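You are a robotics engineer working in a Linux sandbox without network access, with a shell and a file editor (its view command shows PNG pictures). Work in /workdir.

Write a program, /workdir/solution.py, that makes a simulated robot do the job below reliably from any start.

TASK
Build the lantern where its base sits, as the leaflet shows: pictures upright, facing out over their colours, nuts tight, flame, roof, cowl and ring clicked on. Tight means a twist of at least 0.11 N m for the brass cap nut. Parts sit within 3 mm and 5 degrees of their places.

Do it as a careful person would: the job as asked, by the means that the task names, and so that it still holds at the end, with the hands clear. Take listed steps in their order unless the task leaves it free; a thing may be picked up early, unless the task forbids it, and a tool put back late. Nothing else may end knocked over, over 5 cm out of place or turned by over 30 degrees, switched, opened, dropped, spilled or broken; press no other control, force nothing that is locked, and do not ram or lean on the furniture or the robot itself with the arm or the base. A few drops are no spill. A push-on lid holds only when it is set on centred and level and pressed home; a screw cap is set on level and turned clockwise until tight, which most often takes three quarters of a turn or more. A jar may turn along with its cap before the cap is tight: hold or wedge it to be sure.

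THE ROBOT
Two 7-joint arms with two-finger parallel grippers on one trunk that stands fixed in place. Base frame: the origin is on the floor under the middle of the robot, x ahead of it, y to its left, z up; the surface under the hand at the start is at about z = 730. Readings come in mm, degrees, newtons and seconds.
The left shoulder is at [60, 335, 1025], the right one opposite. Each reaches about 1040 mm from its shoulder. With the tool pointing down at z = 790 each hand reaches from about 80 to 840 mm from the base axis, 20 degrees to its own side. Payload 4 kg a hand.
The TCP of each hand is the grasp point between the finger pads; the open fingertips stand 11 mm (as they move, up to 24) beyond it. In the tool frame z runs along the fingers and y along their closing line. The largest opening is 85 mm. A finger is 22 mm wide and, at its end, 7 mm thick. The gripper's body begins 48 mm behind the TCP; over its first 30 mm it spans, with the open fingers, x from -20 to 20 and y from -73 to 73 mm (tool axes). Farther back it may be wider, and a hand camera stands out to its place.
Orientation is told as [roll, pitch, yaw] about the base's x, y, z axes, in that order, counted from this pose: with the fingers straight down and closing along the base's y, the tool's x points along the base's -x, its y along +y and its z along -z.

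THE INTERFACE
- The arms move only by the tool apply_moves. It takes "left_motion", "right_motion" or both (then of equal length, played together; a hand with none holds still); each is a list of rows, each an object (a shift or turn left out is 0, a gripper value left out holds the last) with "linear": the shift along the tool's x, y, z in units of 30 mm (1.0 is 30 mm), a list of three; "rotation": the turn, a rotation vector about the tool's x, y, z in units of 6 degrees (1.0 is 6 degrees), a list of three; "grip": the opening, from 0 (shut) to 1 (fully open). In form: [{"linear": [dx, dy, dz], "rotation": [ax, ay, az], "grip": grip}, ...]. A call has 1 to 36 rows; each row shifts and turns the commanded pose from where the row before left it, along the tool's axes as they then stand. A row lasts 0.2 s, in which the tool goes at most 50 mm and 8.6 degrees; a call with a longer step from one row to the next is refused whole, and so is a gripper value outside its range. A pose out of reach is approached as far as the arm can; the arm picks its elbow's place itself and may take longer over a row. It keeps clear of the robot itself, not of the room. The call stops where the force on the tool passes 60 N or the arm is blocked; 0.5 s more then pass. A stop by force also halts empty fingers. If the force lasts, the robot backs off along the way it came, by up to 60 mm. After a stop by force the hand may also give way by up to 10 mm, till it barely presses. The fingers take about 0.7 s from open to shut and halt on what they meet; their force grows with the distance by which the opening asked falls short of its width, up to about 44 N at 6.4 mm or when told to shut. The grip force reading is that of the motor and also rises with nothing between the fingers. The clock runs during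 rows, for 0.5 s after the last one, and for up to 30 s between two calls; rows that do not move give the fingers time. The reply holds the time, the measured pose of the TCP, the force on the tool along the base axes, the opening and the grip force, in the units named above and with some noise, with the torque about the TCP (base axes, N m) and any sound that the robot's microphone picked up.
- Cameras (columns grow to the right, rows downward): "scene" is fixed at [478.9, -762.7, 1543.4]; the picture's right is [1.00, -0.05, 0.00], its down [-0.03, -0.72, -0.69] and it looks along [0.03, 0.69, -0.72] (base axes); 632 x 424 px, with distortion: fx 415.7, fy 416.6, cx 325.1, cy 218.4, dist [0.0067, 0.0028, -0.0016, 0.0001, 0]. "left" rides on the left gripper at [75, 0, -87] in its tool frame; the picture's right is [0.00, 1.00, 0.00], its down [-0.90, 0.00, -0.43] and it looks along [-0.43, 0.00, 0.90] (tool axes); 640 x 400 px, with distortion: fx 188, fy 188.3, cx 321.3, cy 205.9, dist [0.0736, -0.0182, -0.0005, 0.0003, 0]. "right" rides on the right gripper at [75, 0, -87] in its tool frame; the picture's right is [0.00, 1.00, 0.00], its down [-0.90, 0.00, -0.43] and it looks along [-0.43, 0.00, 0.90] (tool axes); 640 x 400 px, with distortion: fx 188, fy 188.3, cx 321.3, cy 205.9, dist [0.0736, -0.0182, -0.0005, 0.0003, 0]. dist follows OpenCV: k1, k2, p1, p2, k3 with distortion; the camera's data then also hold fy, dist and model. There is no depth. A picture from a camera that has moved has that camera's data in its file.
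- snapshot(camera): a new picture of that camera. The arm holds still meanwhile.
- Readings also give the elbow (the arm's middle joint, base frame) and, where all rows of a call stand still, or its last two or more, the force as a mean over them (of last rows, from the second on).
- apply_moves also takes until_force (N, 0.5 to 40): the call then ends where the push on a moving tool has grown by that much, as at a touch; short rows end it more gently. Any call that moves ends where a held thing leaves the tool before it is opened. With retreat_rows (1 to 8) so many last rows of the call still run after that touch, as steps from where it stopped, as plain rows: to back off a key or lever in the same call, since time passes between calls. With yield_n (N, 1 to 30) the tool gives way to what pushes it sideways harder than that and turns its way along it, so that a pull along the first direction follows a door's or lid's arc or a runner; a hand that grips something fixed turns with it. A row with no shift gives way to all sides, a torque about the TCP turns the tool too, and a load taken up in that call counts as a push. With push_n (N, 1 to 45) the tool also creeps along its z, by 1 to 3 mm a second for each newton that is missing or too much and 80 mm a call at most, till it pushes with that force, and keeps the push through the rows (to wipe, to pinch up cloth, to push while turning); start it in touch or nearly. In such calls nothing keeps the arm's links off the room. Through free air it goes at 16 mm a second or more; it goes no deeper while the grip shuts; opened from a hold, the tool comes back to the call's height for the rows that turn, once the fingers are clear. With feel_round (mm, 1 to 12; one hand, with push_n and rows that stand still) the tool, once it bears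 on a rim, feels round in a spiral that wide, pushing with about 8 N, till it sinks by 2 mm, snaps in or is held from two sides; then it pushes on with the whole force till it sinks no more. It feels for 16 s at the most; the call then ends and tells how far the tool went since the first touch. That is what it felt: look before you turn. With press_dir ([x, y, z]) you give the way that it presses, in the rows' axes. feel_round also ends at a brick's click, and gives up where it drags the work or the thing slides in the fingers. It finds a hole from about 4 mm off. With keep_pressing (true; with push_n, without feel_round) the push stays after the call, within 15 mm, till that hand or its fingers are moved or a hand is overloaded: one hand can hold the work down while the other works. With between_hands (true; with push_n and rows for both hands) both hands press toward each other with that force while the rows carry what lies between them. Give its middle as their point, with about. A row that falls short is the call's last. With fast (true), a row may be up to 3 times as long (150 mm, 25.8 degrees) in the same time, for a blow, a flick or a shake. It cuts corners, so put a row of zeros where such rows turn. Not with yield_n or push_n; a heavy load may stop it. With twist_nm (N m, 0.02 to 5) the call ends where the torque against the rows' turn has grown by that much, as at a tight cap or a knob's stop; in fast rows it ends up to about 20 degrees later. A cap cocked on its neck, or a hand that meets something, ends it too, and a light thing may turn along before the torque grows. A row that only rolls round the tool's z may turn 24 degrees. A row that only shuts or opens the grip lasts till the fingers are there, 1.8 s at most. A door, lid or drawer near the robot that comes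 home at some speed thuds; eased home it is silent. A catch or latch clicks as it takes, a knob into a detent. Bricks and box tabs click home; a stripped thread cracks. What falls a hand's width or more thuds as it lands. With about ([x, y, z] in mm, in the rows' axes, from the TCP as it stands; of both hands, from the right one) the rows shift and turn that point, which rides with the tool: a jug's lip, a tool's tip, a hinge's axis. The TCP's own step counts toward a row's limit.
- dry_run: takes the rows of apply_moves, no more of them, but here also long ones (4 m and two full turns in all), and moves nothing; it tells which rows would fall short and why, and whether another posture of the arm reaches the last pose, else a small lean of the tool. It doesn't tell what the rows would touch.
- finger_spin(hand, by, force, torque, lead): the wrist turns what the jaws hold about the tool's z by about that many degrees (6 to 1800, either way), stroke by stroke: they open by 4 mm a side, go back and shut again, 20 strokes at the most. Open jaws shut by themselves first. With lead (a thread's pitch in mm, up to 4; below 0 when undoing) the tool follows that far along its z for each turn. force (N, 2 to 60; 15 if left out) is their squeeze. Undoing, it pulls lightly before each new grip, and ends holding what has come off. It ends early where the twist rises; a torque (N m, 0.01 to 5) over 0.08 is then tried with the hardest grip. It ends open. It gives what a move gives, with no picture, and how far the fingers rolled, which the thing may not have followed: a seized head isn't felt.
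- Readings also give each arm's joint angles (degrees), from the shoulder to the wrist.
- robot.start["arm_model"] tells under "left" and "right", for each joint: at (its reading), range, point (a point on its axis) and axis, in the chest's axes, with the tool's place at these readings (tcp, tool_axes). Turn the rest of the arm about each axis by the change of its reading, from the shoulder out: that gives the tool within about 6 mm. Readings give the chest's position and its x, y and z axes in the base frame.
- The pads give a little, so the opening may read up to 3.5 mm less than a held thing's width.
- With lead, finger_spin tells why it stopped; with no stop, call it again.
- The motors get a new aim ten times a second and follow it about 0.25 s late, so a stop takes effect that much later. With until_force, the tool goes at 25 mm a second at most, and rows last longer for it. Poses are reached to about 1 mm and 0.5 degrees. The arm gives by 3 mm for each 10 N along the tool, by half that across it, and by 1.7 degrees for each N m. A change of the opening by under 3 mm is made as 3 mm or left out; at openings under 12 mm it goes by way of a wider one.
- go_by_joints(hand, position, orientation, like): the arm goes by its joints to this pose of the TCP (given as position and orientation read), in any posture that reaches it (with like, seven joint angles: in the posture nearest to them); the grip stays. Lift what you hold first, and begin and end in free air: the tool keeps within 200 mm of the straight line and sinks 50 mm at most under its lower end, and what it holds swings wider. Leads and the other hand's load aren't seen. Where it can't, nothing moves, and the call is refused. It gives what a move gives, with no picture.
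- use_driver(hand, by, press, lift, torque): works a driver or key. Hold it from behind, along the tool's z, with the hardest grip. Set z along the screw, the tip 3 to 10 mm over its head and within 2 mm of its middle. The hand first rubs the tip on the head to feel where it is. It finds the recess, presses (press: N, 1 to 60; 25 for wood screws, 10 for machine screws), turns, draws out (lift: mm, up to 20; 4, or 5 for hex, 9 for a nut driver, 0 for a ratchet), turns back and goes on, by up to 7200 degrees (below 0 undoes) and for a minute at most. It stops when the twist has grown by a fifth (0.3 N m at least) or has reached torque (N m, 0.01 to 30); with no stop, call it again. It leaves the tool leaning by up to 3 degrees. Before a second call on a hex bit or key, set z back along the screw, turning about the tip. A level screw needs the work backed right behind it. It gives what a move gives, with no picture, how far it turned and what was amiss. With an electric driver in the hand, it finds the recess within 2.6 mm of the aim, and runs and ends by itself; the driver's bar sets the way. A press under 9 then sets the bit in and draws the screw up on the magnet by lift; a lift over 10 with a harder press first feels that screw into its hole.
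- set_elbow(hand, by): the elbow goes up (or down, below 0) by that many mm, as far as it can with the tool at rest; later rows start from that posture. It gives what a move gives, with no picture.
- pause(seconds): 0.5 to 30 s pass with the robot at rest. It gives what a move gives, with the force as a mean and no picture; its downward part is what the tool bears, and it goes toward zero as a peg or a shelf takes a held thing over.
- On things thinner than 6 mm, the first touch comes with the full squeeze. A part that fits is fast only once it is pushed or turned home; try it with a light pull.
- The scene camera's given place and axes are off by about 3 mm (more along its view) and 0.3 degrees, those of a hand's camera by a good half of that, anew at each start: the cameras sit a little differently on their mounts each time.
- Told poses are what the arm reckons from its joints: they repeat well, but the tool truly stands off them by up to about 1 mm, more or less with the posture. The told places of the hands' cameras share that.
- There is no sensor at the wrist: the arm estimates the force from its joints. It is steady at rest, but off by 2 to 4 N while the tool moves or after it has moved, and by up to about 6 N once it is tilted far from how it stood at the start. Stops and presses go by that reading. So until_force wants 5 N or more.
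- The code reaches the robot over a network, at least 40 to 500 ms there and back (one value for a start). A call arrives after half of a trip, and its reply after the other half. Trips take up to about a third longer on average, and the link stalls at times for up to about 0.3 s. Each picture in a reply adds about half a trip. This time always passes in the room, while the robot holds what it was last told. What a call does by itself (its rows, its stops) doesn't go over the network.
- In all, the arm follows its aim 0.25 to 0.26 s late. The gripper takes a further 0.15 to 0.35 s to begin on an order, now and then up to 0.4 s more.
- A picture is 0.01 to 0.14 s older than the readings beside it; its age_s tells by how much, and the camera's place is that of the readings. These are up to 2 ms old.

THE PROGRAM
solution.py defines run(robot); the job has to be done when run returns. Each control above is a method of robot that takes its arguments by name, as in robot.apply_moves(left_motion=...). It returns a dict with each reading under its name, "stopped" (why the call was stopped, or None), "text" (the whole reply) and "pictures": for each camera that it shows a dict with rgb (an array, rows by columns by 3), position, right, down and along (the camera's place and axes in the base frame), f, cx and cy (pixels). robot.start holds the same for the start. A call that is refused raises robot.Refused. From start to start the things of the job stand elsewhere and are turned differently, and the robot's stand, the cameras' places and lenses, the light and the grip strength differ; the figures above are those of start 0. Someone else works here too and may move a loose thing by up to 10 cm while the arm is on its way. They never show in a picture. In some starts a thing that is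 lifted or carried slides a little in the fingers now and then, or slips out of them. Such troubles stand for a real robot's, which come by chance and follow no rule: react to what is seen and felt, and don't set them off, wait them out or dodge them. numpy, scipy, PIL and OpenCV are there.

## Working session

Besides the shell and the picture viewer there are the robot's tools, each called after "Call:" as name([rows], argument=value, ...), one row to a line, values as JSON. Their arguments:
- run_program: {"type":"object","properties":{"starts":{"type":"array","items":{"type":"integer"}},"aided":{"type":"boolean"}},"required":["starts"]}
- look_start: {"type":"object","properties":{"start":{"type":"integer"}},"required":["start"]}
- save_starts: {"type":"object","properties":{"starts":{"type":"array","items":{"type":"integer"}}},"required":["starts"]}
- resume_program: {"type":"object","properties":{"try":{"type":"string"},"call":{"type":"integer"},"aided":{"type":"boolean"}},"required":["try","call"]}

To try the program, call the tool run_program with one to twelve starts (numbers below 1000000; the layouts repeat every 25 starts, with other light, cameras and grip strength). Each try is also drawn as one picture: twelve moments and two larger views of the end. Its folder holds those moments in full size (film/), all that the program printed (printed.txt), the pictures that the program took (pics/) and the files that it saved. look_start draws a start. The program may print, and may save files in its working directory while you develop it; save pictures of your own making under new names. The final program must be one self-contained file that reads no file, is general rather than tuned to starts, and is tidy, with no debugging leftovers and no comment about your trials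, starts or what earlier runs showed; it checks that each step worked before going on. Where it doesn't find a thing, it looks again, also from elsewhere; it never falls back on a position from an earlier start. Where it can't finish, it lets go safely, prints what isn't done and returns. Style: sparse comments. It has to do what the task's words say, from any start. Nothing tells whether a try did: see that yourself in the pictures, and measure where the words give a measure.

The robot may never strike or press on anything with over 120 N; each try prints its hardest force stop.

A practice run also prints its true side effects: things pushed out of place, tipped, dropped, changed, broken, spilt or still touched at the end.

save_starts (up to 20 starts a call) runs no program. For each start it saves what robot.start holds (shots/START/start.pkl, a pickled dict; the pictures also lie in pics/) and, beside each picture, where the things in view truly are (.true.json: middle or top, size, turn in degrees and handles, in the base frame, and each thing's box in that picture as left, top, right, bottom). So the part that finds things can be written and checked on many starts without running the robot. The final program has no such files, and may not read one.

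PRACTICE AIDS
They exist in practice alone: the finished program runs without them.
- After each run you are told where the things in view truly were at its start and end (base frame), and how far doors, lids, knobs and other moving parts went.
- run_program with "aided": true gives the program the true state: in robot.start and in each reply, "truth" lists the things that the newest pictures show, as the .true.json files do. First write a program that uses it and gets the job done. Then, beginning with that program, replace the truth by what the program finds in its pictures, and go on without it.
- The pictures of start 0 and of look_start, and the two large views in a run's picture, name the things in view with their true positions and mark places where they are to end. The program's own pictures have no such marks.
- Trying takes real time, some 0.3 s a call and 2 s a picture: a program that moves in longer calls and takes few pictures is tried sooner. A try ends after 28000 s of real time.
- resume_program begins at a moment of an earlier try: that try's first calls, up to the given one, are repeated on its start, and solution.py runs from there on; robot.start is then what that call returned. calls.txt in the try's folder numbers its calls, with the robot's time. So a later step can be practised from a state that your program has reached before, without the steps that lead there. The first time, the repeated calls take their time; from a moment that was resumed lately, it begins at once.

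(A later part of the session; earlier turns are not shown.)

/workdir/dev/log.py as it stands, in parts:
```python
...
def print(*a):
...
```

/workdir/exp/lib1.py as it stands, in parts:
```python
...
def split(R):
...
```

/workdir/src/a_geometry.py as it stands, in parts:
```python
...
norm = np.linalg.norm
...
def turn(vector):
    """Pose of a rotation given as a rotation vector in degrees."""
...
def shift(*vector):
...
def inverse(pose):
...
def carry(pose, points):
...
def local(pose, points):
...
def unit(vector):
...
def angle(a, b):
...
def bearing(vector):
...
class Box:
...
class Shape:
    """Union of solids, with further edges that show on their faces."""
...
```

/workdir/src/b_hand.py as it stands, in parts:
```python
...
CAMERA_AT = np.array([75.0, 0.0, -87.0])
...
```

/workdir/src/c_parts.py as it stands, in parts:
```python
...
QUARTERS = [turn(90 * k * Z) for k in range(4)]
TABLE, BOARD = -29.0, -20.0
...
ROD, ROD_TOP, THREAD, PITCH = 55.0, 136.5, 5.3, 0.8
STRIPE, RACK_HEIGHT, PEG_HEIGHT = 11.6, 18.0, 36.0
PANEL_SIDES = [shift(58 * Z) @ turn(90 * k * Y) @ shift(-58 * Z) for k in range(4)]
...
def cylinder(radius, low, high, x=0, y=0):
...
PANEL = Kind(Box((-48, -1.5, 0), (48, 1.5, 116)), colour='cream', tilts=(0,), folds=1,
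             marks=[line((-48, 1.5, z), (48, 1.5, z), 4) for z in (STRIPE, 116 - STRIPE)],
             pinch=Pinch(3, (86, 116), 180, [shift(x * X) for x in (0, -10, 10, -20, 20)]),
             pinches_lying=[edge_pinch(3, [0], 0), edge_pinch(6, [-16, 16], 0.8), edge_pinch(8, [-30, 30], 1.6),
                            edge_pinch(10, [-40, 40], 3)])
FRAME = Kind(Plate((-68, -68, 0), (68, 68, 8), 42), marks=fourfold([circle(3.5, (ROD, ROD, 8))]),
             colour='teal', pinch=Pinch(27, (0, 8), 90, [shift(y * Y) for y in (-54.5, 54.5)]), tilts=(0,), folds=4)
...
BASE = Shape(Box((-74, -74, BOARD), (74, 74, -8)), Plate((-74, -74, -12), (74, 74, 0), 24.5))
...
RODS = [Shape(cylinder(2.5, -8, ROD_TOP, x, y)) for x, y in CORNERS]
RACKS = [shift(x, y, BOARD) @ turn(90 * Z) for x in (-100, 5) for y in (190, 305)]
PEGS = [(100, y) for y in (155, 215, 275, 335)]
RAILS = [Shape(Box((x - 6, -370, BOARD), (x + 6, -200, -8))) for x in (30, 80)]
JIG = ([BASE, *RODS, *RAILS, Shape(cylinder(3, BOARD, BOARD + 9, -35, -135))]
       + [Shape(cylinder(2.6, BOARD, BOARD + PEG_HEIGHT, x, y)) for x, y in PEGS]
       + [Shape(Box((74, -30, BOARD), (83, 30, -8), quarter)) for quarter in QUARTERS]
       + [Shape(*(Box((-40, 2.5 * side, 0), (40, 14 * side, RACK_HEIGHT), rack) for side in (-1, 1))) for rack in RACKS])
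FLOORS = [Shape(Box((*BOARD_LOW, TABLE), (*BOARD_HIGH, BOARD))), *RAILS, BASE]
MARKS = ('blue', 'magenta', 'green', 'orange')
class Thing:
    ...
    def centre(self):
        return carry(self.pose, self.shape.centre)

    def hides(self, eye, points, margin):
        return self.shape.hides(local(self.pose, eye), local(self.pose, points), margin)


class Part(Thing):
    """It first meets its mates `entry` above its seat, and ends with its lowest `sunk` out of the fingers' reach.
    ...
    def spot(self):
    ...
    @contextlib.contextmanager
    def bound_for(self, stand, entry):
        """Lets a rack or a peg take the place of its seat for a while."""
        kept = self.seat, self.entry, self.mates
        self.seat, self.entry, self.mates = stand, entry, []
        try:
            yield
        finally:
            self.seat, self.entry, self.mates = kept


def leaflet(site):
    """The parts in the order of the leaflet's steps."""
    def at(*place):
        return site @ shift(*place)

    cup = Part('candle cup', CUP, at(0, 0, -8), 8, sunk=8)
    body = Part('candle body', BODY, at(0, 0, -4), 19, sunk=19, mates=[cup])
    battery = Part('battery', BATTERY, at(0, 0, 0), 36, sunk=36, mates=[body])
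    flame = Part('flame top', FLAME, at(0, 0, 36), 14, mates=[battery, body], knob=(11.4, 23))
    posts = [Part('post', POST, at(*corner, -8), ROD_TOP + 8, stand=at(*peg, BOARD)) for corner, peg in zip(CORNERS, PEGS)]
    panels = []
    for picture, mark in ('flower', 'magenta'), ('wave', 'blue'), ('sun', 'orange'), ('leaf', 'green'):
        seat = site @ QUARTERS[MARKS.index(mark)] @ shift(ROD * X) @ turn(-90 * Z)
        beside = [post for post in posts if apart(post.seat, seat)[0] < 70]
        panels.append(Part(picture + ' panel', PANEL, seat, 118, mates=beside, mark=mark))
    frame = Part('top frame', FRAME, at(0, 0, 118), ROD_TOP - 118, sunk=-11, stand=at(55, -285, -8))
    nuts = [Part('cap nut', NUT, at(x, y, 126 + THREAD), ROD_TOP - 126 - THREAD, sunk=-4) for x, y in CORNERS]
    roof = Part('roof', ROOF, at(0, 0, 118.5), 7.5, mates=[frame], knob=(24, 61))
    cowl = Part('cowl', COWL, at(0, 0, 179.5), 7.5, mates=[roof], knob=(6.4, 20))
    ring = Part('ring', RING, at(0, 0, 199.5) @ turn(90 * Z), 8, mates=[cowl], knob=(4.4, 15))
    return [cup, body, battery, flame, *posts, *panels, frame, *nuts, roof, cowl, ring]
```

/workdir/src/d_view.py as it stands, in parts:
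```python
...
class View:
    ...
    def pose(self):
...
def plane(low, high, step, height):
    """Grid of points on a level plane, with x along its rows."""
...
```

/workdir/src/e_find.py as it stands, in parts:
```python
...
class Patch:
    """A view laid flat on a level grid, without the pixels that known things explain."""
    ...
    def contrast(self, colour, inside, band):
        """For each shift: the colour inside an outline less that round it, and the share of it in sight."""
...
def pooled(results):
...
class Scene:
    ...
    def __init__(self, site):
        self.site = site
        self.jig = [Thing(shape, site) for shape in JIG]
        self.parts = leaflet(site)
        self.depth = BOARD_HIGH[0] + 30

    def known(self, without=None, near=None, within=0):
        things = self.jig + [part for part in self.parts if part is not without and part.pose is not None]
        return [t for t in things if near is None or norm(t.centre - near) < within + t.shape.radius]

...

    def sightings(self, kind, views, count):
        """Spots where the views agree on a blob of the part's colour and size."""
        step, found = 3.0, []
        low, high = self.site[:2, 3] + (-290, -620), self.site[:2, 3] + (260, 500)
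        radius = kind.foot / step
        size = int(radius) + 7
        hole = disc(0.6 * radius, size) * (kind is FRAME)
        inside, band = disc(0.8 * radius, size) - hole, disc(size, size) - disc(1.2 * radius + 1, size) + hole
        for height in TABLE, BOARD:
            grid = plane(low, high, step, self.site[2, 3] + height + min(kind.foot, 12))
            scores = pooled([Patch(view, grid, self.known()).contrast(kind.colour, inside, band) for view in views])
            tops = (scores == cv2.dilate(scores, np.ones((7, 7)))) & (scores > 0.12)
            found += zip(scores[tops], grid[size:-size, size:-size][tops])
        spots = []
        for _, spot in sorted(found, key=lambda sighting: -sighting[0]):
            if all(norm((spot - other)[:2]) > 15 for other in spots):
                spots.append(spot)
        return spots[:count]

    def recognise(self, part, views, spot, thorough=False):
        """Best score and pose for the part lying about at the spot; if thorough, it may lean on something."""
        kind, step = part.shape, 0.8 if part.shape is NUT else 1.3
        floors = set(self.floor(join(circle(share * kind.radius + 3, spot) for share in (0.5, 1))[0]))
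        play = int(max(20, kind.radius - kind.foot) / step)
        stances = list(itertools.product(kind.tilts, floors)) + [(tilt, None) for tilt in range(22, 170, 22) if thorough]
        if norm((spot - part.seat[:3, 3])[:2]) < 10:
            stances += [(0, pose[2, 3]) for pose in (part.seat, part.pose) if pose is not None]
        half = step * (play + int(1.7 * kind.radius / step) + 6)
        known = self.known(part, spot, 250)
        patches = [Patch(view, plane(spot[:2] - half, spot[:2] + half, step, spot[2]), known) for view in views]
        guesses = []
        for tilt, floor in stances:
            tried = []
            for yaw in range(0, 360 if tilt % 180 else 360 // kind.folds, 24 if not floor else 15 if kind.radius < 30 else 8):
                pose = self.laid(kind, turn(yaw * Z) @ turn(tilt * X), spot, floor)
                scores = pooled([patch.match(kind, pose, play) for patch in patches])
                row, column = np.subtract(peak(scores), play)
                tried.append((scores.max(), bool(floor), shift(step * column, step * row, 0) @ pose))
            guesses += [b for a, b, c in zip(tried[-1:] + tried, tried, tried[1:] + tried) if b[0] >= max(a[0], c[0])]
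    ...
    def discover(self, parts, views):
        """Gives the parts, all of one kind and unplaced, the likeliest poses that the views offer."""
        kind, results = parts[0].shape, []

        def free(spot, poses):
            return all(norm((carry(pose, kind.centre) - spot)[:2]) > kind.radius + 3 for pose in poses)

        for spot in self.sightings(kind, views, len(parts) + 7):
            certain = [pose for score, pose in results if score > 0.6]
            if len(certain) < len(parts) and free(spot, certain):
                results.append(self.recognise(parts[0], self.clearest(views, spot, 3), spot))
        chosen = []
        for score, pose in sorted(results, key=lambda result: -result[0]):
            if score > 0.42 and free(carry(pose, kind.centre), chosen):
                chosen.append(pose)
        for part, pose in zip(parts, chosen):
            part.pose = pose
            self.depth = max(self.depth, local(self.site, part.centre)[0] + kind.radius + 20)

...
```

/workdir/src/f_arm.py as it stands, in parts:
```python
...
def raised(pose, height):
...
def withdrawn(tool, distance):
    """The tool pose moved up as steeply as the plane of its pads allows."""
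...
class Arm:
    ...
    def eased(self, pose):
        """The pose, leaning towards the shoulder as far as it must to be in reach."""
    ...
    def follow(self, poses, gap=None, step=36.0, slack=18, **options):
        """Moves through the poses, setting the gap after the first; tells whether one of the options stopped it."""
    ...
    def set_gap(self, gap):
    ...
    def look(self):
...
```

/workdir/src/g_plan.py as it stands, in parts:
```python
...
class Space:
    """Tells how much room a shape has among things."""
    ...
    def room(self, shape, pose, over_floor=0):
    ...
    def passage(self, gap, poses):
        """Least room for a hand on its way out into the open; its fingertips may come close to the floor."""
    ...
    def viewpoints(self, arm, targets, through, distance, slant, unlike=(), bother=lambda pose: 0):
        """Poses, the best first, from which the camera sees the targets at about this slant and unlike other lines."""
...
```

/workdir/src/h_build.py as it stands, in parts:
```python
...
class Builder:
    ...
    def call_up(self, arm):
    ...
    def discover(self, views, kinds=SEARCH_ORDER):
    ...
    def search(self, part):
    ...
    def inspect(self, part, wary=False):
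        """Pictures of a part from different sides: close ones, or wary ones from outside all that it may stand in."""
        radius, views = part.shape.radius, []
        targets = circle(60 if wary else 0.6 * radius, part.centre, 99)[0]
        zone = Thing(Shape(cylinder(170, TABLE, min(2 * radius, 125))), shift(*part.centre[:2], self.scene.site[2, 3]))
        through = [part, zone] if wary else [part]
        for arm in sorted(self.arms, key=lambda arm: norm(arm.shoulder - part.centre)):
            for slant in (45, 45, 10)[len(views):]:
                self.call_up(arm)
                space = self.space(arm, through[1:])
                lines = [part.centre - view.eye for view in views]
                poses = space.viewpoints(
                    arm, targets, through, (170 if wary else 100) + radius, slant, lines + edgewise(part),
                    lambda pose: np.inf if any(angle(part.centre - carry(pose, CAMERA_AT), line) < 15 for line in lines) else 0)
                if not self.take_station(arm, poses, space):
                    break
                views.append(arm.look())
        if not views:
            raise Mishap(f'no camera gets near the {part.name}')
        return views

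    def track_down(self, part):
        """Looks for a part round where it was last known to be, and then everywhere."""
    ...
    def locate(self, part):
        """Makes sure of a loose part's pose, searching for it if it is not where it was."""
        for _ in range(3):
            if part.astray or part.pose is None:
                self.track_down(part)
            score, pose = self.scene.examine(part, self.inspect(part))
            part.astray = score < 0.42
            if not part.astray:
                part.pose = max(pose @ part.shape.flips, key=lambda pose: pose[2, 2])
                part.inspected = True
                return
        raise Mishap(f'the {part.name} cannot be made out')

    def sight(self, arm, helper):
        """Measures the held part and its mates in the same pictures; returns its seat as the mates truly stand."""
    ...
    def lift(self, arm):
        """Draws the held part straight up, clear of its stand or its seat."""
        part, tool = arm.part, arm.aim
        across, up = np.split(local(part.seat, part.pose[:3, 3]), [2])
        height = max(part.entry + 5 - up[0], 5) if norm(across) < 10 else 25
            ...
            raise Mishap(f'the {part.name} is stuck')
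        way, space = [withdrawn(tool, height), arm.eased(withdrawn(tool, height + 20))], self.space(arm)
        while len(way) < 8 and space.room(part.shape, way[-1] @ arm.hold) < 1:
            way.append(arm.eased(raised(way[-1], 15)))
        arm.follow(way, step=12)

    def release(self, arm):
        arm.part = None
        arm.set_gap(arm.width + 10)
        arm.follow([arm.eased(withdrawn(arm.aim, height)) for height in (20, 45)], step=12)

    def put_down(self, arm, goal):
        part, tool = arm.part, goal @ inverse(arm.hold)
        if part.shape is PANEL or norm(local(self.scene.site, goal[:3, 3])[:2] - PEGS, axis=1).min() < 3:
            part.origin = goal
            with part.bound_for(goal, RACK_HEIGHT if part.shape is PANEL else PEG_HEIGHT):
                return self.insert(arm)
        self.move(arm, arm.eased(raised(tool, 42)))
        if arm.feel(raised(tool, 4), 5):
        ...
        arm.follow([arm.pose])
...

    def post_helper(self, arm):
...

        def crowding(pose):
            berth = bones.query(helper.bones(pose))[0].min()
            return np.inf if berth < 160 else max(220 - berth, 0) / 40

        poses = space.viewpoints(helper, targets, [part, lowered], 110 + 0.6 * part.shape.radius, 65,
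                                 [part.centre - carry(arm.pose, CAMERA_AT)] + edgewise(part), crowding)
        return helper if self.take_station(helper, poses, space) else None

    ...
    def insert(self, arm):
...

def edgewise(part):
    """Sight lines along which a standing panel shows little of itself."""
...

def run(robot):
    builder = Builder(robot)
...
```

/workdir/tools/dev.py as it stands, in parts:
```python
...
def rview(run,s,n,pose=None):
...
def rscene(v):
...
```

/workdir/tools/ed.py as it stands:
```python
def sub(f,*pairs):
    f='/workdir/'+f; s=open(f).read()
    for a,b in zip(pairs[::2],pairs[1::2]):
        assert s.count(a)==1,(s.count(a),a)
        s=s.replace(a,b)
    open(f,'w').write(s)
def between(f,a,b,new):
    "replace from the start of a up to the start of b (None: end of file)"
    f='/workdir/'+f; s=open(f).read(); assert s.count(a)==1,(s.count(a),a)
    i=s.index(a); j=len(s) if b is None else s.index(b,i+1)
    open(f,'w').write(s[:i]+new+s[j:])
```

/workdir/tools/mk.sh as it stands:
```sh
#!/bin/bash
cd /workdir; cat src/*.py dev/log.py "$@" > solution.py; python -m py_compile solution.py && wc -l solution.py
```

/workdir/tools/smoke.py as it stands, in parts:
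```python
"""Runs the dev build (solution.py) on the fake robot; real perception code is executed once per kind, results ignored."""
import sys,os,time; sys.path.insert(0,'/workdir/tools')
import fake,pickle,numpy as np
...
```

```bash
cd /workdir && cp -r src old/src_022 && cat > /tmp/e.py <<'E'
import sys; sys.path.insert(0,'/workdir/tools')
from ed import *
sub('src/c_parts.py',
"STRIPE, RACK_HEIGHT, PEG_HEIGHT = 11.6, 18.0, 36.0","STRIPE, RACK_HEIGHT, PEG_HEIGHT = 11.6, 20.0, 36.0",
"""RACKS = [shift(x, y, BOARD) @ turn(90 * Z) for x in (-100, 5) for y in (190, 305)]
PEGS = [(100, y) for y in (155, 215, 275, 335)]
""","""RACK = Shape(*(Box((-40, 2 * side, 0), (40, 14 * side, RACK_HEIGHT)) for side in (-1, 1)))
RACKS = [shift(x, y, BOARD) @ turn(90 * Z) for x in (-100, 5) for y in (190, 305)]
PEG = Shape(cylinder(2.6, 0, PEG_HEIGHT))
PEGS = [shift(100, y, BOARD) for y in (155, 215, 275, 335)]
""",
"""       + [Shape(cylinder(2.6, BOARD, BOARD + PEG_HEIGHT, x, y)) for x, y in PEGS]
       + [Shape(Box((74, -30, BOARD), (83, 30, -8), quarter)) for quarter in QUARTERS]
       + [Shape(*(Box((-40, 2.5 * side, 0), (40, 14 * side, RACK_HEIGHT), rack) for side in (-1, 1))) for rack in RACKS])
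""","""       + [Shape(Box((74, -30, BOARD), (83, 30, -8), quarter)) for quarter in QUARTERS])
""",
'''    def bound_for(self, stand, entry):
        """Lets a rack or a peg take the place of its seat for a while."""
        kept = self.seat, self.entry, self.mates
        self.seat, self.entry, self.mates = stand, entry, []
''','''    def bound_for(self, stand, pose):
        """Lets a pose in a rack or on a peg take the place of its seat for a while."""
        kept = self.seat, self.entry, self.mates
        self.seat, self.entry, self.mates = pose, stand.entry, [stand]
''',
"stand=at(*peg, BOARD))","stand=site @ peg)",
"""        return carry(self.pose, self.shape.centre)

""","""        return carry(self.pose, self.shape.centre)

    @property
    def top(self):
        return carry(self.pose, self.shape.corners)[:, 2].max()

""")
sub('src/e_find.py',
"""        self.jig = [Thing(shape, site) for shape in JIG]
""","""        self.stands = [Part('stand', shape, pose, 2 * shape.half[2], stand=pose)
                       for shape, poses in [(RACK, RACKS), (PEG, PEGS)] for pose in site @ poses]
        self.jig = [Thing(shape, site) for shape in JIG] + self.stands
""",
'''    def sightings(self, kind, views, count):
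        """Spots where the views agree on a blob of the part's colour and size."""
        step, found = 3.0, []
        low, high = self.site[:2, 3] + (-290, -620), self.site[:2, 3] + (260, 500)
''','''    def shelves(self, part):
        """The things that a part which has been handled may have come to lie on."""
        return [thing for thing in self.known(part) if thing.shape in (BASE, FRAME) and part.origin is not None]

    def sightings(self, part, views, count):
        """Spots where the views agree on a blob of the part's colour and size."""
        kind, step, found = part.shape, 3.0, []
''',
'''        for height in TABLE, BOARD:
            grid = plane(low, high, step, self.site[2, 3] + height + min(kind.foot, 12))
            scores = pooled([Patch(view, grid, self.known()).contrast(kind.colour, inside, band) for view in views])
''','''        areas = [(self.site[:3, 3] + (-15, -60, height), (275, 560), None) for height in (TABLE, BOARD)]
        areas += [(np.r_[shelf.centre[:2], shelf.top], 70 + step * size, shelf) for shelf in self.shelves(part)]
        for middle, half, shelf in areas:
            grid = plane(middle[:2] - half, middle[:2] + half, step, middle[2] + min(kind.foot, 12))
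            scores = pooled([Patch(view, grid, self.known(shelf)).contrast(kind.colour, inside, band) for view in views])
''',
"""        things = self.jig + [part for part in self.parts if part is not without and part.pose is not None]
""","""        things = [thing for thing in self.jig + self.parts if thing is not without and thing.pose is not None]
""",
"""        play = int(max(20,""","""        beneath = [shelf for shelf in self.shelves(part)
                   if np.abs(local(shelf.pose, spot)[:2]).max() < 72 and 0 < spot[2] - shelf.top < 50]
        floors = {round(height, 1) for height in [*floors, *(shelf.top for shelf in beneath)]}
        play = int(max(20,""",
"""        known = self.known(part, spot, 250)
        patches = [Patch(view, plane(spot[:2] - half, spot[:2] + half, step, spot[2]), known) for view in views]
""","""        known, grid = self.known(part, spot, 250), plane(spot[:2] - half, spot[:2] + half, step, spot[2])
        screens = [thing for thing in known if all(thing.top > shelf.top + 1 for shelf in beneath)]
        patches = [Patch(view, grid, screens) for view in views]
""",
"self.sightings(kind, views, len(parts) + 7)","self.sightings(parts[0], views, len(parts) + 7)")
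sub('src/h_build.py',
"""        way, space = [withdrawn(tool, height), arm.eased(withdrawn(tool, height + 20))], self.space(arm)
        while len(way) < 8 and space.room(part.shape, way[-1] @ arm.hold) < 1:
""","""        way, space = [raised(tool, height), arm.eased(raised(tool, height + 20))], self.space(arm)
        while len(way) < 10 and min(space.room(part.shape, raised(way[-1] @ arm.hold, more)) for more in (0, 2, 30, 32)) < 1:
""",
"""        arm.part = None
        arm.set_gap(arm.width + 10)
        arm.follow([arm.eased(withdrawn(arm.aim, height)) for height in (20, 45)], step=12)
""","""        way, gap = [arm.eased(withdrawn(arm.aim, height)) for height in (20, 45)], arm.width + 10
        if arm.part and Space(self.scene, [arm.part]).passage(gap, way) < 1:
            gap += 22
        arm.part = None
        arm.set_gap(gap)
        arm.follow(way, step=12)
""",
"""        if part.shape is PANEL or norm(local(self.scene.site, goal[:3, 3])[:2] - PEGS, axis=1).min() < 3:
            part.origin = goal
            with part.bound_for(goal, RACK_HEIGHT if part.shape is PANEL else PEG_HEIGHT):
                return self.insert(arm)
""","""        for stand in self.scene.stands:
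            if norm((carry(goal, part.shape.centre) - stand.centre)[:2]) < stand.shape.half[0] / 2 + 3:
                part.origin = goal
                with part.bound_for(stand, goal):
                    self.insert(arm)
                part.certain = True
                return
""",
"""            return np.inf if berth < 160 else max(220 - berth, 0) / 40
""","""            return np.inf if berth < 160 else max(220 - berth, 0) / 40 + edgewise(part, pose)
""",
"def crowding(pose):","def bother(pose):",
"[part.centre - carry(arm.pose, CAMERA_AT)] + edgewise(part), crowding)","[part.centre - carry(arm.pose, CAMERA_AT)], bother)")
between('src/h_build.py',"        through = [part, zone] if wary else [part]","                if not self.take_station",
"""        through, lines = [part, zone] if wary else [part], []

        def bother(pose):
            repeated = any(angle(part.centre - carry(pose, CAMERA_AT), line) < 15 for line in lines)
            return np.inf if repeated else 0 if wary else edgewise(part, pose) / 2

        for arm in sorted(self.arms, key=lambda arm: norm(arm.shoulder - part.centre)):
            for slant in (45, 45, 10)[len(views):]:
                self.call_up(arm)
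                space = self.space(arm, through[1:])
                poses = space.viewpoints(arm, targets, through, (170 if wary else 100) + radius, slant, lines, bother)
""")
sub('src/h_build.py',"""                views.append(arm.look())
        if not views:""","""                views.append(arm.look())
                lines.append(part.centre - views[-1].eye)
        if not views:""")
between('src/h_build.py',"def edgewise(part):","def run(robot)",
'''def edgewise(part, tool):
    """Cost of a tool pose whose camera sees little of a panel's faces."""
    sight = unit(local(part.pose, carry(tool, CAMERA_AT)) - part.shape.centre)
    return 9 * (1 - sight[1] ** 2) ** 3 if part.shape is PANEL else 0


def true_seat(part):
    """The part's seat, moved as its mates stand off theirs where it meets them."""
    if not part.mates:
        return part.seat
    middle, foot = carry(part.seat, part.shape.centre), carry(part.seat, part.shape.corners)[:, 2].min()
    mouth = shift(*middle[:2], foot + part.entry) @ turn((bearing(part.seat[:3, 1]) - 90) * Z)
    nominal = np.array([np.clip(local(mouth, mate.seat[:3, 3]), -46, 46) * X for mate in part.mates])
    actual = np.array([carry(inverse(mouth) @ mate.pose @ inverse(mate.seat) @ mouth, point)
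                       for mate, point in zip(part.mates, nominal)])
    skew = np.degrees(actual[:, 1] @ nominal[:, 0] / (nominal[:, 0] @ nominal[:, 0] + 1))
    return mouth @ shift(*actual.mean(0)[:2], 0) @ turn(skew * Z) @ inverse(mouth) @ part.seat


''')
E
python /tmp/e.py && tools/mk.sh && time OMP_NUM_THREADS=1 python tools/smoke.py 8 | tail -8; cat tools/smoke.py; P="DROPPED|GAVE|recognise|look.*track|look.*search" tools/ev.sh 22 501 | grep -A14 "DROPPED candle body" | head -30
```

```text
2246 solution.py
   strain right [410.  12. -52.]
   strain right [424.   7. -76.]
   strain right [438.   4.  41.]
   strain right [453.   7. -14.]
   strain right [469.  12. -35.]
   strain right [299.  12.  68.]
   strain right [312.  10. -56.]
sim 1578 calls 599 pics 169
"""Runs the dev build (solution.py) on the fake robot; real perception code is executed once per kind, results ignored."""
import sys,os,time; sys.path.insert(0,'/workdir/tools')
import fake,pickle,numpy as np
n=int(sys.argv[1]) if len(sys.argv)>1 else 8
os.makedirs(f'/tmp/smoke_start{n}',exist_ok=True); os.chdir(f'/tmp/smoke_start{n}')
G={'__name__':'sol'}; exec(compile(open('/workdir/solution.py').read(),'/workdir/solution.py','exec'),G)
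poses=pickle.load(open(f'/workdir/tools/found{n}.pkl','rb')); site=fake.shift(660,-25+fake.Y0.get(n,0),759)
r=fake.Robot(n); B,S=G['Builder'],G['Scene']; seen={}
def once(f,result,k=2):
    def g(*a,**kw):
        seen[f]=seen.get(f,0)+1
        if seen[f]<=k: f(*a,**kw)
        return result(*a,**kw)
    return g
G['find_base']=once(G['find_base'],lambda *a:site); G['calibrate']=once(G['calibrate'],lambda *a:(np.eye(4),site,0.8))
fn='_fit' if '_fit' in G else 'fit'; G[fn]=once(G[fn],lambda s,p,*a,**k:(p,0.8),150)
def disc(self,parts,views):
    for p in parts: p.pose=poses[self.parts.index(p)]
def sp(self,views):
    for p,k in zip([p for p in self.parts if p.mark],(2,1,0,3)): p.pose=site@G['RACKS'][k]; p.certain=True
    return True
S.discover=once(S.discover,disc); S.sort_panels=once(S.sort_panels,sp); S.recognise=once(S.recognise,lambda s,p,*a,**k:(0.8,np.eye(4) if p.pose is None else p.pose),20)
O=list(pickle.load(open('/workdir/tools/lean_b.pkl','rb')).values())
S.trace=once(S.trace,lambda s,p,v,w:(0.8,fake.shift(0,fake.Y0.get(n,0),0)@O[6+seen[TR]%2] if w>100 and p.mark else p.pose)) if (TR:=S.trace) else 0
S.anchor=once(S.anchor,lambda s,v,*a:setattr(v,'offset',np.zeros(3)),30)
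pick,init=B.take_hold,B.__init__
def p2(s,a,t,w,*k): r.width=w; return pick(s,a,t,w,*k)
def i2(s,robot): r.b=s; init(s,robot)
B.take_hold,B.__init__=p2,i2
G['run'](r); print('sim',int(r.t),'calls',r.n,'pics',r.pics)
if os.path.exists('log.txt'): os.system('grep -A12 -E "Traceback|Trouble|GAVE" log.txt | cut -c1-200 | head -40; grep -c DONE log.txt')
 276.0 DROPPED candle body row 7 [639.1 -299.1 872.7] T [26.2 -62.6 -69.] tilt 0/0.1
 284.8 look 36 r locate/track_down/inspect
 289.7 look 37 r locate/track_down/inspect
 299.1 look 38 r locate/track_down/inspect
 299.1 recognise candle body [36, 37, 38] [654.5 -338. 758.1] score 0.41 [664.9 -357. 770.5] tilt 1 cpu 2
 299.1 recognise candle body [37, 38, 36] [444.9 -25.3 750.] score 0.43 [438.9 -39.4 756.8] tilt 90 cpu 1
 299.1 recognise candle body [37, 38, 36] [429.9 -1.3 741.] score 0.43 [439.3 -22.1 756.9] tilt 90 cpu 1
 299.1 recognise candle body [37, 38, 36] [429.9 -79.3 741.] score 0.34 [416.3 -64.2 748.] tilt 90 cpu 1
 299.1 recognise candle body [37, 38, 36] [444.9 -100.3 750.] score 0.29 [431.1 -84.9 757.] tilt 90 cpu 1
 299.1 recognise candle body [37, 36, 38] [429.9 -334.3 741.] score 0.29 [422.7 -314.7 747.6] tilt 90 cpu 2
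 299.1 recognise candle body [37, 36, 38] [441.9 -346.3 750.] score 0.30 [454.1 -342.2 757.] tilt 90 cpu 2
 299.1 recognise candle body [37, 36, 38] [429.9 -364.3 741.] score 0.31 [423.2 -354.3 748.2] tilt 90 cpu 2
 299.1 recognise candle body [36, 37, 38] [642.9 -700.3 750.] score 0.48 [641.1 -725. 748.2] tilt 90 cpu 1
 330.1 recognise candle body [39, 40, 41] [641.1 -725. 748.2] score 0.25 [642.7 -743.7 747.9] tilt 90 cpu 1
 330.1 recognise candle body [39, 40, 41] [641.1 -725. 748.2] score 0.25 [642.7 -743.7 747.9] tilt 90 cpu 6
real	1m2.110s
user	1m1.694s
sys	0m0.336s
```

```bash
cd /workdir && python - <<'E'
import sys; sys.path.insert(0,'/workdir/tools')
from ed import *
sub('src/h_build.py',"min(space.room(part.shape, raised(way[-1] @ arm.hold, more)) for more in (0, 2, 30, 32)) < 1:","space.room(part.shape, way[-1] @ arm.hold) < 2:")
E
cat > tools/td.py <<'E'
"""Replays track_down on recorded wary views: td.py RUN STARTS"""
import sys,re,time; sys.path.insert(0,'/workdir/tools')
from dev import *
run=int(sys.argv[1])
for s in map(int,sys.argv[2:]):
    L=open(f'/workdir/runs/{run:03d}_start{s}/log.txt').read().split('\n')
    for i,l in enumerate(L):
        m=re.search(r'recognise (.*?) \[([\d, ]+)\]',l)
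        if m and 'track_down/inspect' in L[i-1]:
            V=[rview(run,s,int(n)) for n in m[2].split(',')]; sc=rscene(V[0])
            spot=np.array(re.search(r'\] \[(.*?)\]',l)[1].split(),float)
            part=min([p for p in sc.parts if p.name==m[1] and p.pose is not None],key=lambda p:norm(p.spot-spot)); part.origin=part.pose
            later=next((x for x in L[i:] if 'LOCATED '+m[1] in x or 'GAVE' in x),'')
            t0=time.process_time(); score,pose=sc.recognise(part,V,part.spot); part.pose=pose if score>0.6 else None
            if part.pose is None: sc.discover([part],V)
            print(s,m[1],m[2],'%.2f'%score,None if part.pose is None else (part.centre.round(),int(angle(part.pose[:3,2],Z))),'| true',[(t['centre'],t['tilt']) for t in V[0].truth or [] if m[1] in t['name'] and 'nut' not in m[1]],'| run',re.findall(r'\[.*?\]',later)[:1],'cpu %d'%(time.process_time()-t0),flush=True)
E
(OMP_NUM_THREADS=1 python tools/td.py 22 501 504 > /tmp/a.txt & OMP_NUM_THREADS=1 python tools/td.py 22 507 510 > /tmp/b.txt; wait); sed 's/array//; s/  */ /g' /tmp/a.txt /tmp/b.txt
```

```text
501 candle cup 25, 26, 27 0.72 (([ 617., -237., 750.]), 0) | true [([617.0, -237.0, 750.0], 0)] | run ['[ 617. -237.2 750.5]'] cpu 1
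501 candle body 36, 37, 38 0.41 (([ 667., -363., 779.]), 0) | true [([667.0, -363.0, 779.0], 0)] | run [] cpu 4
501 candle body 42, 43 0.36 (([ 667., -363., 778.]), 0) | true [([667.0, -363.0, 779.0], 0)] | run [] cpu 1
501 candle body 47, 48, 49 0.24 (([ 666., -363., 779.]), 0) | true [([667.0, -363.0, 779.0], 0)] | run [] cpu 8
501 candle body 67, 68, 69 0.19 (([ 717., -426., 757.]), 3) | true [([667.0, -363.0, 779.0], 0)] | run [] cpu 8
501 candle body 87, 88, 89 0.21 (([ 700., -406., 767.]), 88) | true [([667.0, -363.0, 779.0], 0)] | run [] cpu 2
501 candle body 107, 108, 109 0.23 (([421., 244., 750.]), 89) | true [([667.0, -363.0, 779.0], 0)] | run [] cpu 11
501 candle body 113, 114, 115 0.29 None | true [([667.0, -363.0, 779.0], 0)] | run [] cpu 9
501 candle body 133, 134, 135 0.18 None | true [([667.0, -363.0, 779.0], 0)] | run [] cpu 11
501 candle body 181, 182, 183 0.19 (([ 639., -727., 748.]), 89) | true [([667.0, -363.0, 779.0], 0)] | run [] cpu 8
501 battery 191, 192, 193 0.65 (([ 536., -532., 742.]), 90) | true [([536.0, -532.0, 743.0], 90)] | run ['[ 536. -531.8 742.6]'] cpu 2
501 flame top 206, 207, 208 0.11 (([888., 101., 748.]), 90) | true [([518.0, -693.0, 15.0], 126)] | run [] cpu 25
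501 flame top 212, 213, 214 0.22 None | true [([518.0, -693.0, 15.0], 126)] | run [] cpu 48
501 flame top 218, 219, 220 0.19 (([437., 77., 748.]), 89) | true [([518.0, -693.0, 15.0], 126)] | run [] cpu 42
501 flame top 224, 225, 226 0.18 (([ 724., -440., 757.]), 90) | true [([518.0, -693.0, 15.0], 126)] | run [] cpu 36
504 candle cup 25, 26, 27 0.75 (([550., -80., 751.]), 0) | true [([550.0, -80.0, 750.0], 0)] | run ['[549.8 -80.5 751.2]'] cpu 0
504 candle body 36, 37, 38 0.20 (([635., -83., 758.]), 90) | true [([635.0, -83.0, 758.0], 91)] | run ['[634.8 -83.4 757.9]'] cpu 1
504 battery 51, 52, 53 0.23 (([ 559., -198., 752.]), 89) | true [([560.0, -199.0, 752.0], 90)] | run ['[ 559.2 -197.5 751.9]'] cpu 2
504 flame top 66, 67, 68 0.73 (([458., 44., 758.]), 90) | true [([458.0, 44.0, 758.0], 90)] | run ['[457.6 44.5 758.4]'] cpu 5
504 roof 81, 82, 83 0.24 (([ 716., -261., 791.]), 5) | true [] | run [] cpu 14
504 ring 134, 135, 136 0.34 (([ 697., -111., 746.]), 100) | true [] | run ['[ 696.9 -110.4 746.1]'] cpu 2
504 ring 148, 149, 150 0.28 (([547., 32., 746.]), 100) | true [] | run ['[547. 32.2 746.1]'] cpu 2
504 ring 162, 163, 164 0.27 (([547., 15., 746.]), 100) | true [] | run ['[546.4 15.1 746.1]'] cpu 2
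504 ring 176, 177, 178 0.32 (([542., 43., 746.]), 100) | true [] | run ['[542.9 42.4 746. ]'] cpu 13
504 cap nut 194, 195, 196 0.17 (([665., 25., 767.]), 0) | true [] | run [] cpu 1
504 cap nut 200, 201, 202 0.24 (([420., 502., 740.]), 89) | true [] | run [] cpu 8
504 cap nut 206, 207 0.26 None | true [] | run [] cpu 0
507 candle cup 25, 26, 27 0.73 (([ 561., -297., 751.]), 0) | true [([561.0, -296.0, 750.0], 0)] | run ['[ 561.4 -296.6 750.9]'] cpu 0
507 candle body 36, 37, 38 0.86 (([ 605., -373., 759.]), 0) | true [([605.0, -373.0, 759.0], 0)] | run ['[ 604.5 -373.4 758.9]'] cpu 0
507 battery 47, 48, 49 0.24 (([ 378., -427., 742.]), 89) | true [([604.0, -373.0, 768.0], 0)] | run [] cpu 3
507 battery 53, 54, 55 0.15 None | true [([604.0, -373.0, 768.0], 0)] | run [] cpu 1
507 flame top 102, 103, 104 0.49 (([ 497., -309., 762.]), 0) | true [([499.0, -309.0, 766.0], 13)] | run ['[ 499. -309.6 766.3]'] cpu 27
507 roof 113, 114, 115 0.23 (([ 715., -360., 787.]), 0) | true [] | run [] cpu 14
507 ring 166, 167, 168 0.29 (([ 548., -377., 746.]), 99) | true [] | run ['[ 547.9 -376.9 745.9]'] cpu 2
507 ring 184, 185, 186 0.28 (([549., 9., 746.]), 100) | true [] | run ['[548.3 9.4 745.2]'] cpu 2
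507 ring 198, 199, 200 0.10 (([560., -59., 747.]), 90) | true [] | run ['[559.1 -58.7 747.9]'] cpu 13
510 candle cup 25, 26, 27 0.21 (([ 601., -238., 751.]), 0) | true [([602.0, -237.0, 750.0], 0)] | run ['[ 601.6 -237.3 751.3]'] cpu 2
510 candle body 35, 36, 37 0.17 (([ 528., -328., 760.]), 0) | true [([528.0, -327.0, 759.0], 0)] | run ['[ 528. -327.9 759.7]'] cpu 1
510 candle body 42, 43, 44 0.22 (([ 429., -217., 749.]), 90) | true [([600.0, -237.0, 763.0], 0)] | run [] cpu 8
510 candle body 48, 49, 50 0.36 (([888., 76., 749.]), 90) | true [([600.0, -237.0, 763.0], 0)] | run [] cpu 7
510 candle body 54, 55, 56 0.24 (([ 427., -109., 749.]), 89) | true [([600.0, -237.0, 763.0], 0)] | run [] cpu 8
510 candle body 60, 61, 62 0.29 (([904., 55., 749.]), 90) | true [([600.0, -237.0, 763.0], 0)] | run [] cpu 6
510 candle body 66, 67, 68 0.24 (([ 425., -131., 749.]), 86) | true [([600.0, -237.0, 763.0], 0)] | run [] cpu 7
510 candle body 72, 73, 74 0.24 (([887., 62., 749.]), 89) | true [([600.0, -237.0, 763.0], 0)] | run [] cpu 8
510 candle body 78, 79, 80 0.32 (([ 443., -110., 759.]), 91) | true [([600.0, -237.0, 763.0], 0)] | run [] cpu 9
510 candle body 84, 85, 86 0.23 (([412., 245., 749.]), 91) | true [([600.0, -237.0, 763.0], 0)] | run [] cpu 7
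510 candle body 90, 91, 92 0.25 None | true [([600.0, -237.0, 763.0], 0)] | run [] cpu 8
510 battery 142, 143, 144 0.46 (([ 576., -424., 743.]), 90) | true [([576.0, -423.0, 743.0], 90)] | run ['[ 575.9 -424.5 743.2]'] cpu 2
510 flame top 157, 158, 159 0.25 (([ 603., -325., 758.]), 90) | true [([603.0, -325.0, 758.0], 90)] | run ['[ 602.8 -325.4 758.8]'] cpu 9
510 roof 172, 173, 174 0.36 None | true [] | run [] cpu 25
510 ring 225, 226, 227 0.67 (([540., 63., 745.]), 100) | true [] | run ['[539.4 62.3 746.6]'] cpu 1
```

```bash
cd /workdir && python - <<'E'
import sys; sys.path.insert(0,'/workdir/tools')
from ed import *
sub('src/h_build.py',"""            if part.astray or part.pose is None:
                self.track_down(part)
""","""            sought = part.astray or part.pose is None
            if sought:
                self.track_down(part)
""","""                part.inspected = True
                return
""","""                part.inspected = True
                return
            if sought and part.shape is not PANEL:
                part.pose = None
""")
E
tools/mk.sh && OMP_NUM_THREADS=1 python tools/smoke.py 8 | grep -v strain | tail -8; cp -r src old/src_023
```

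```text
2249 solution.py
20
sim 1578 calls 599 pics 169
```

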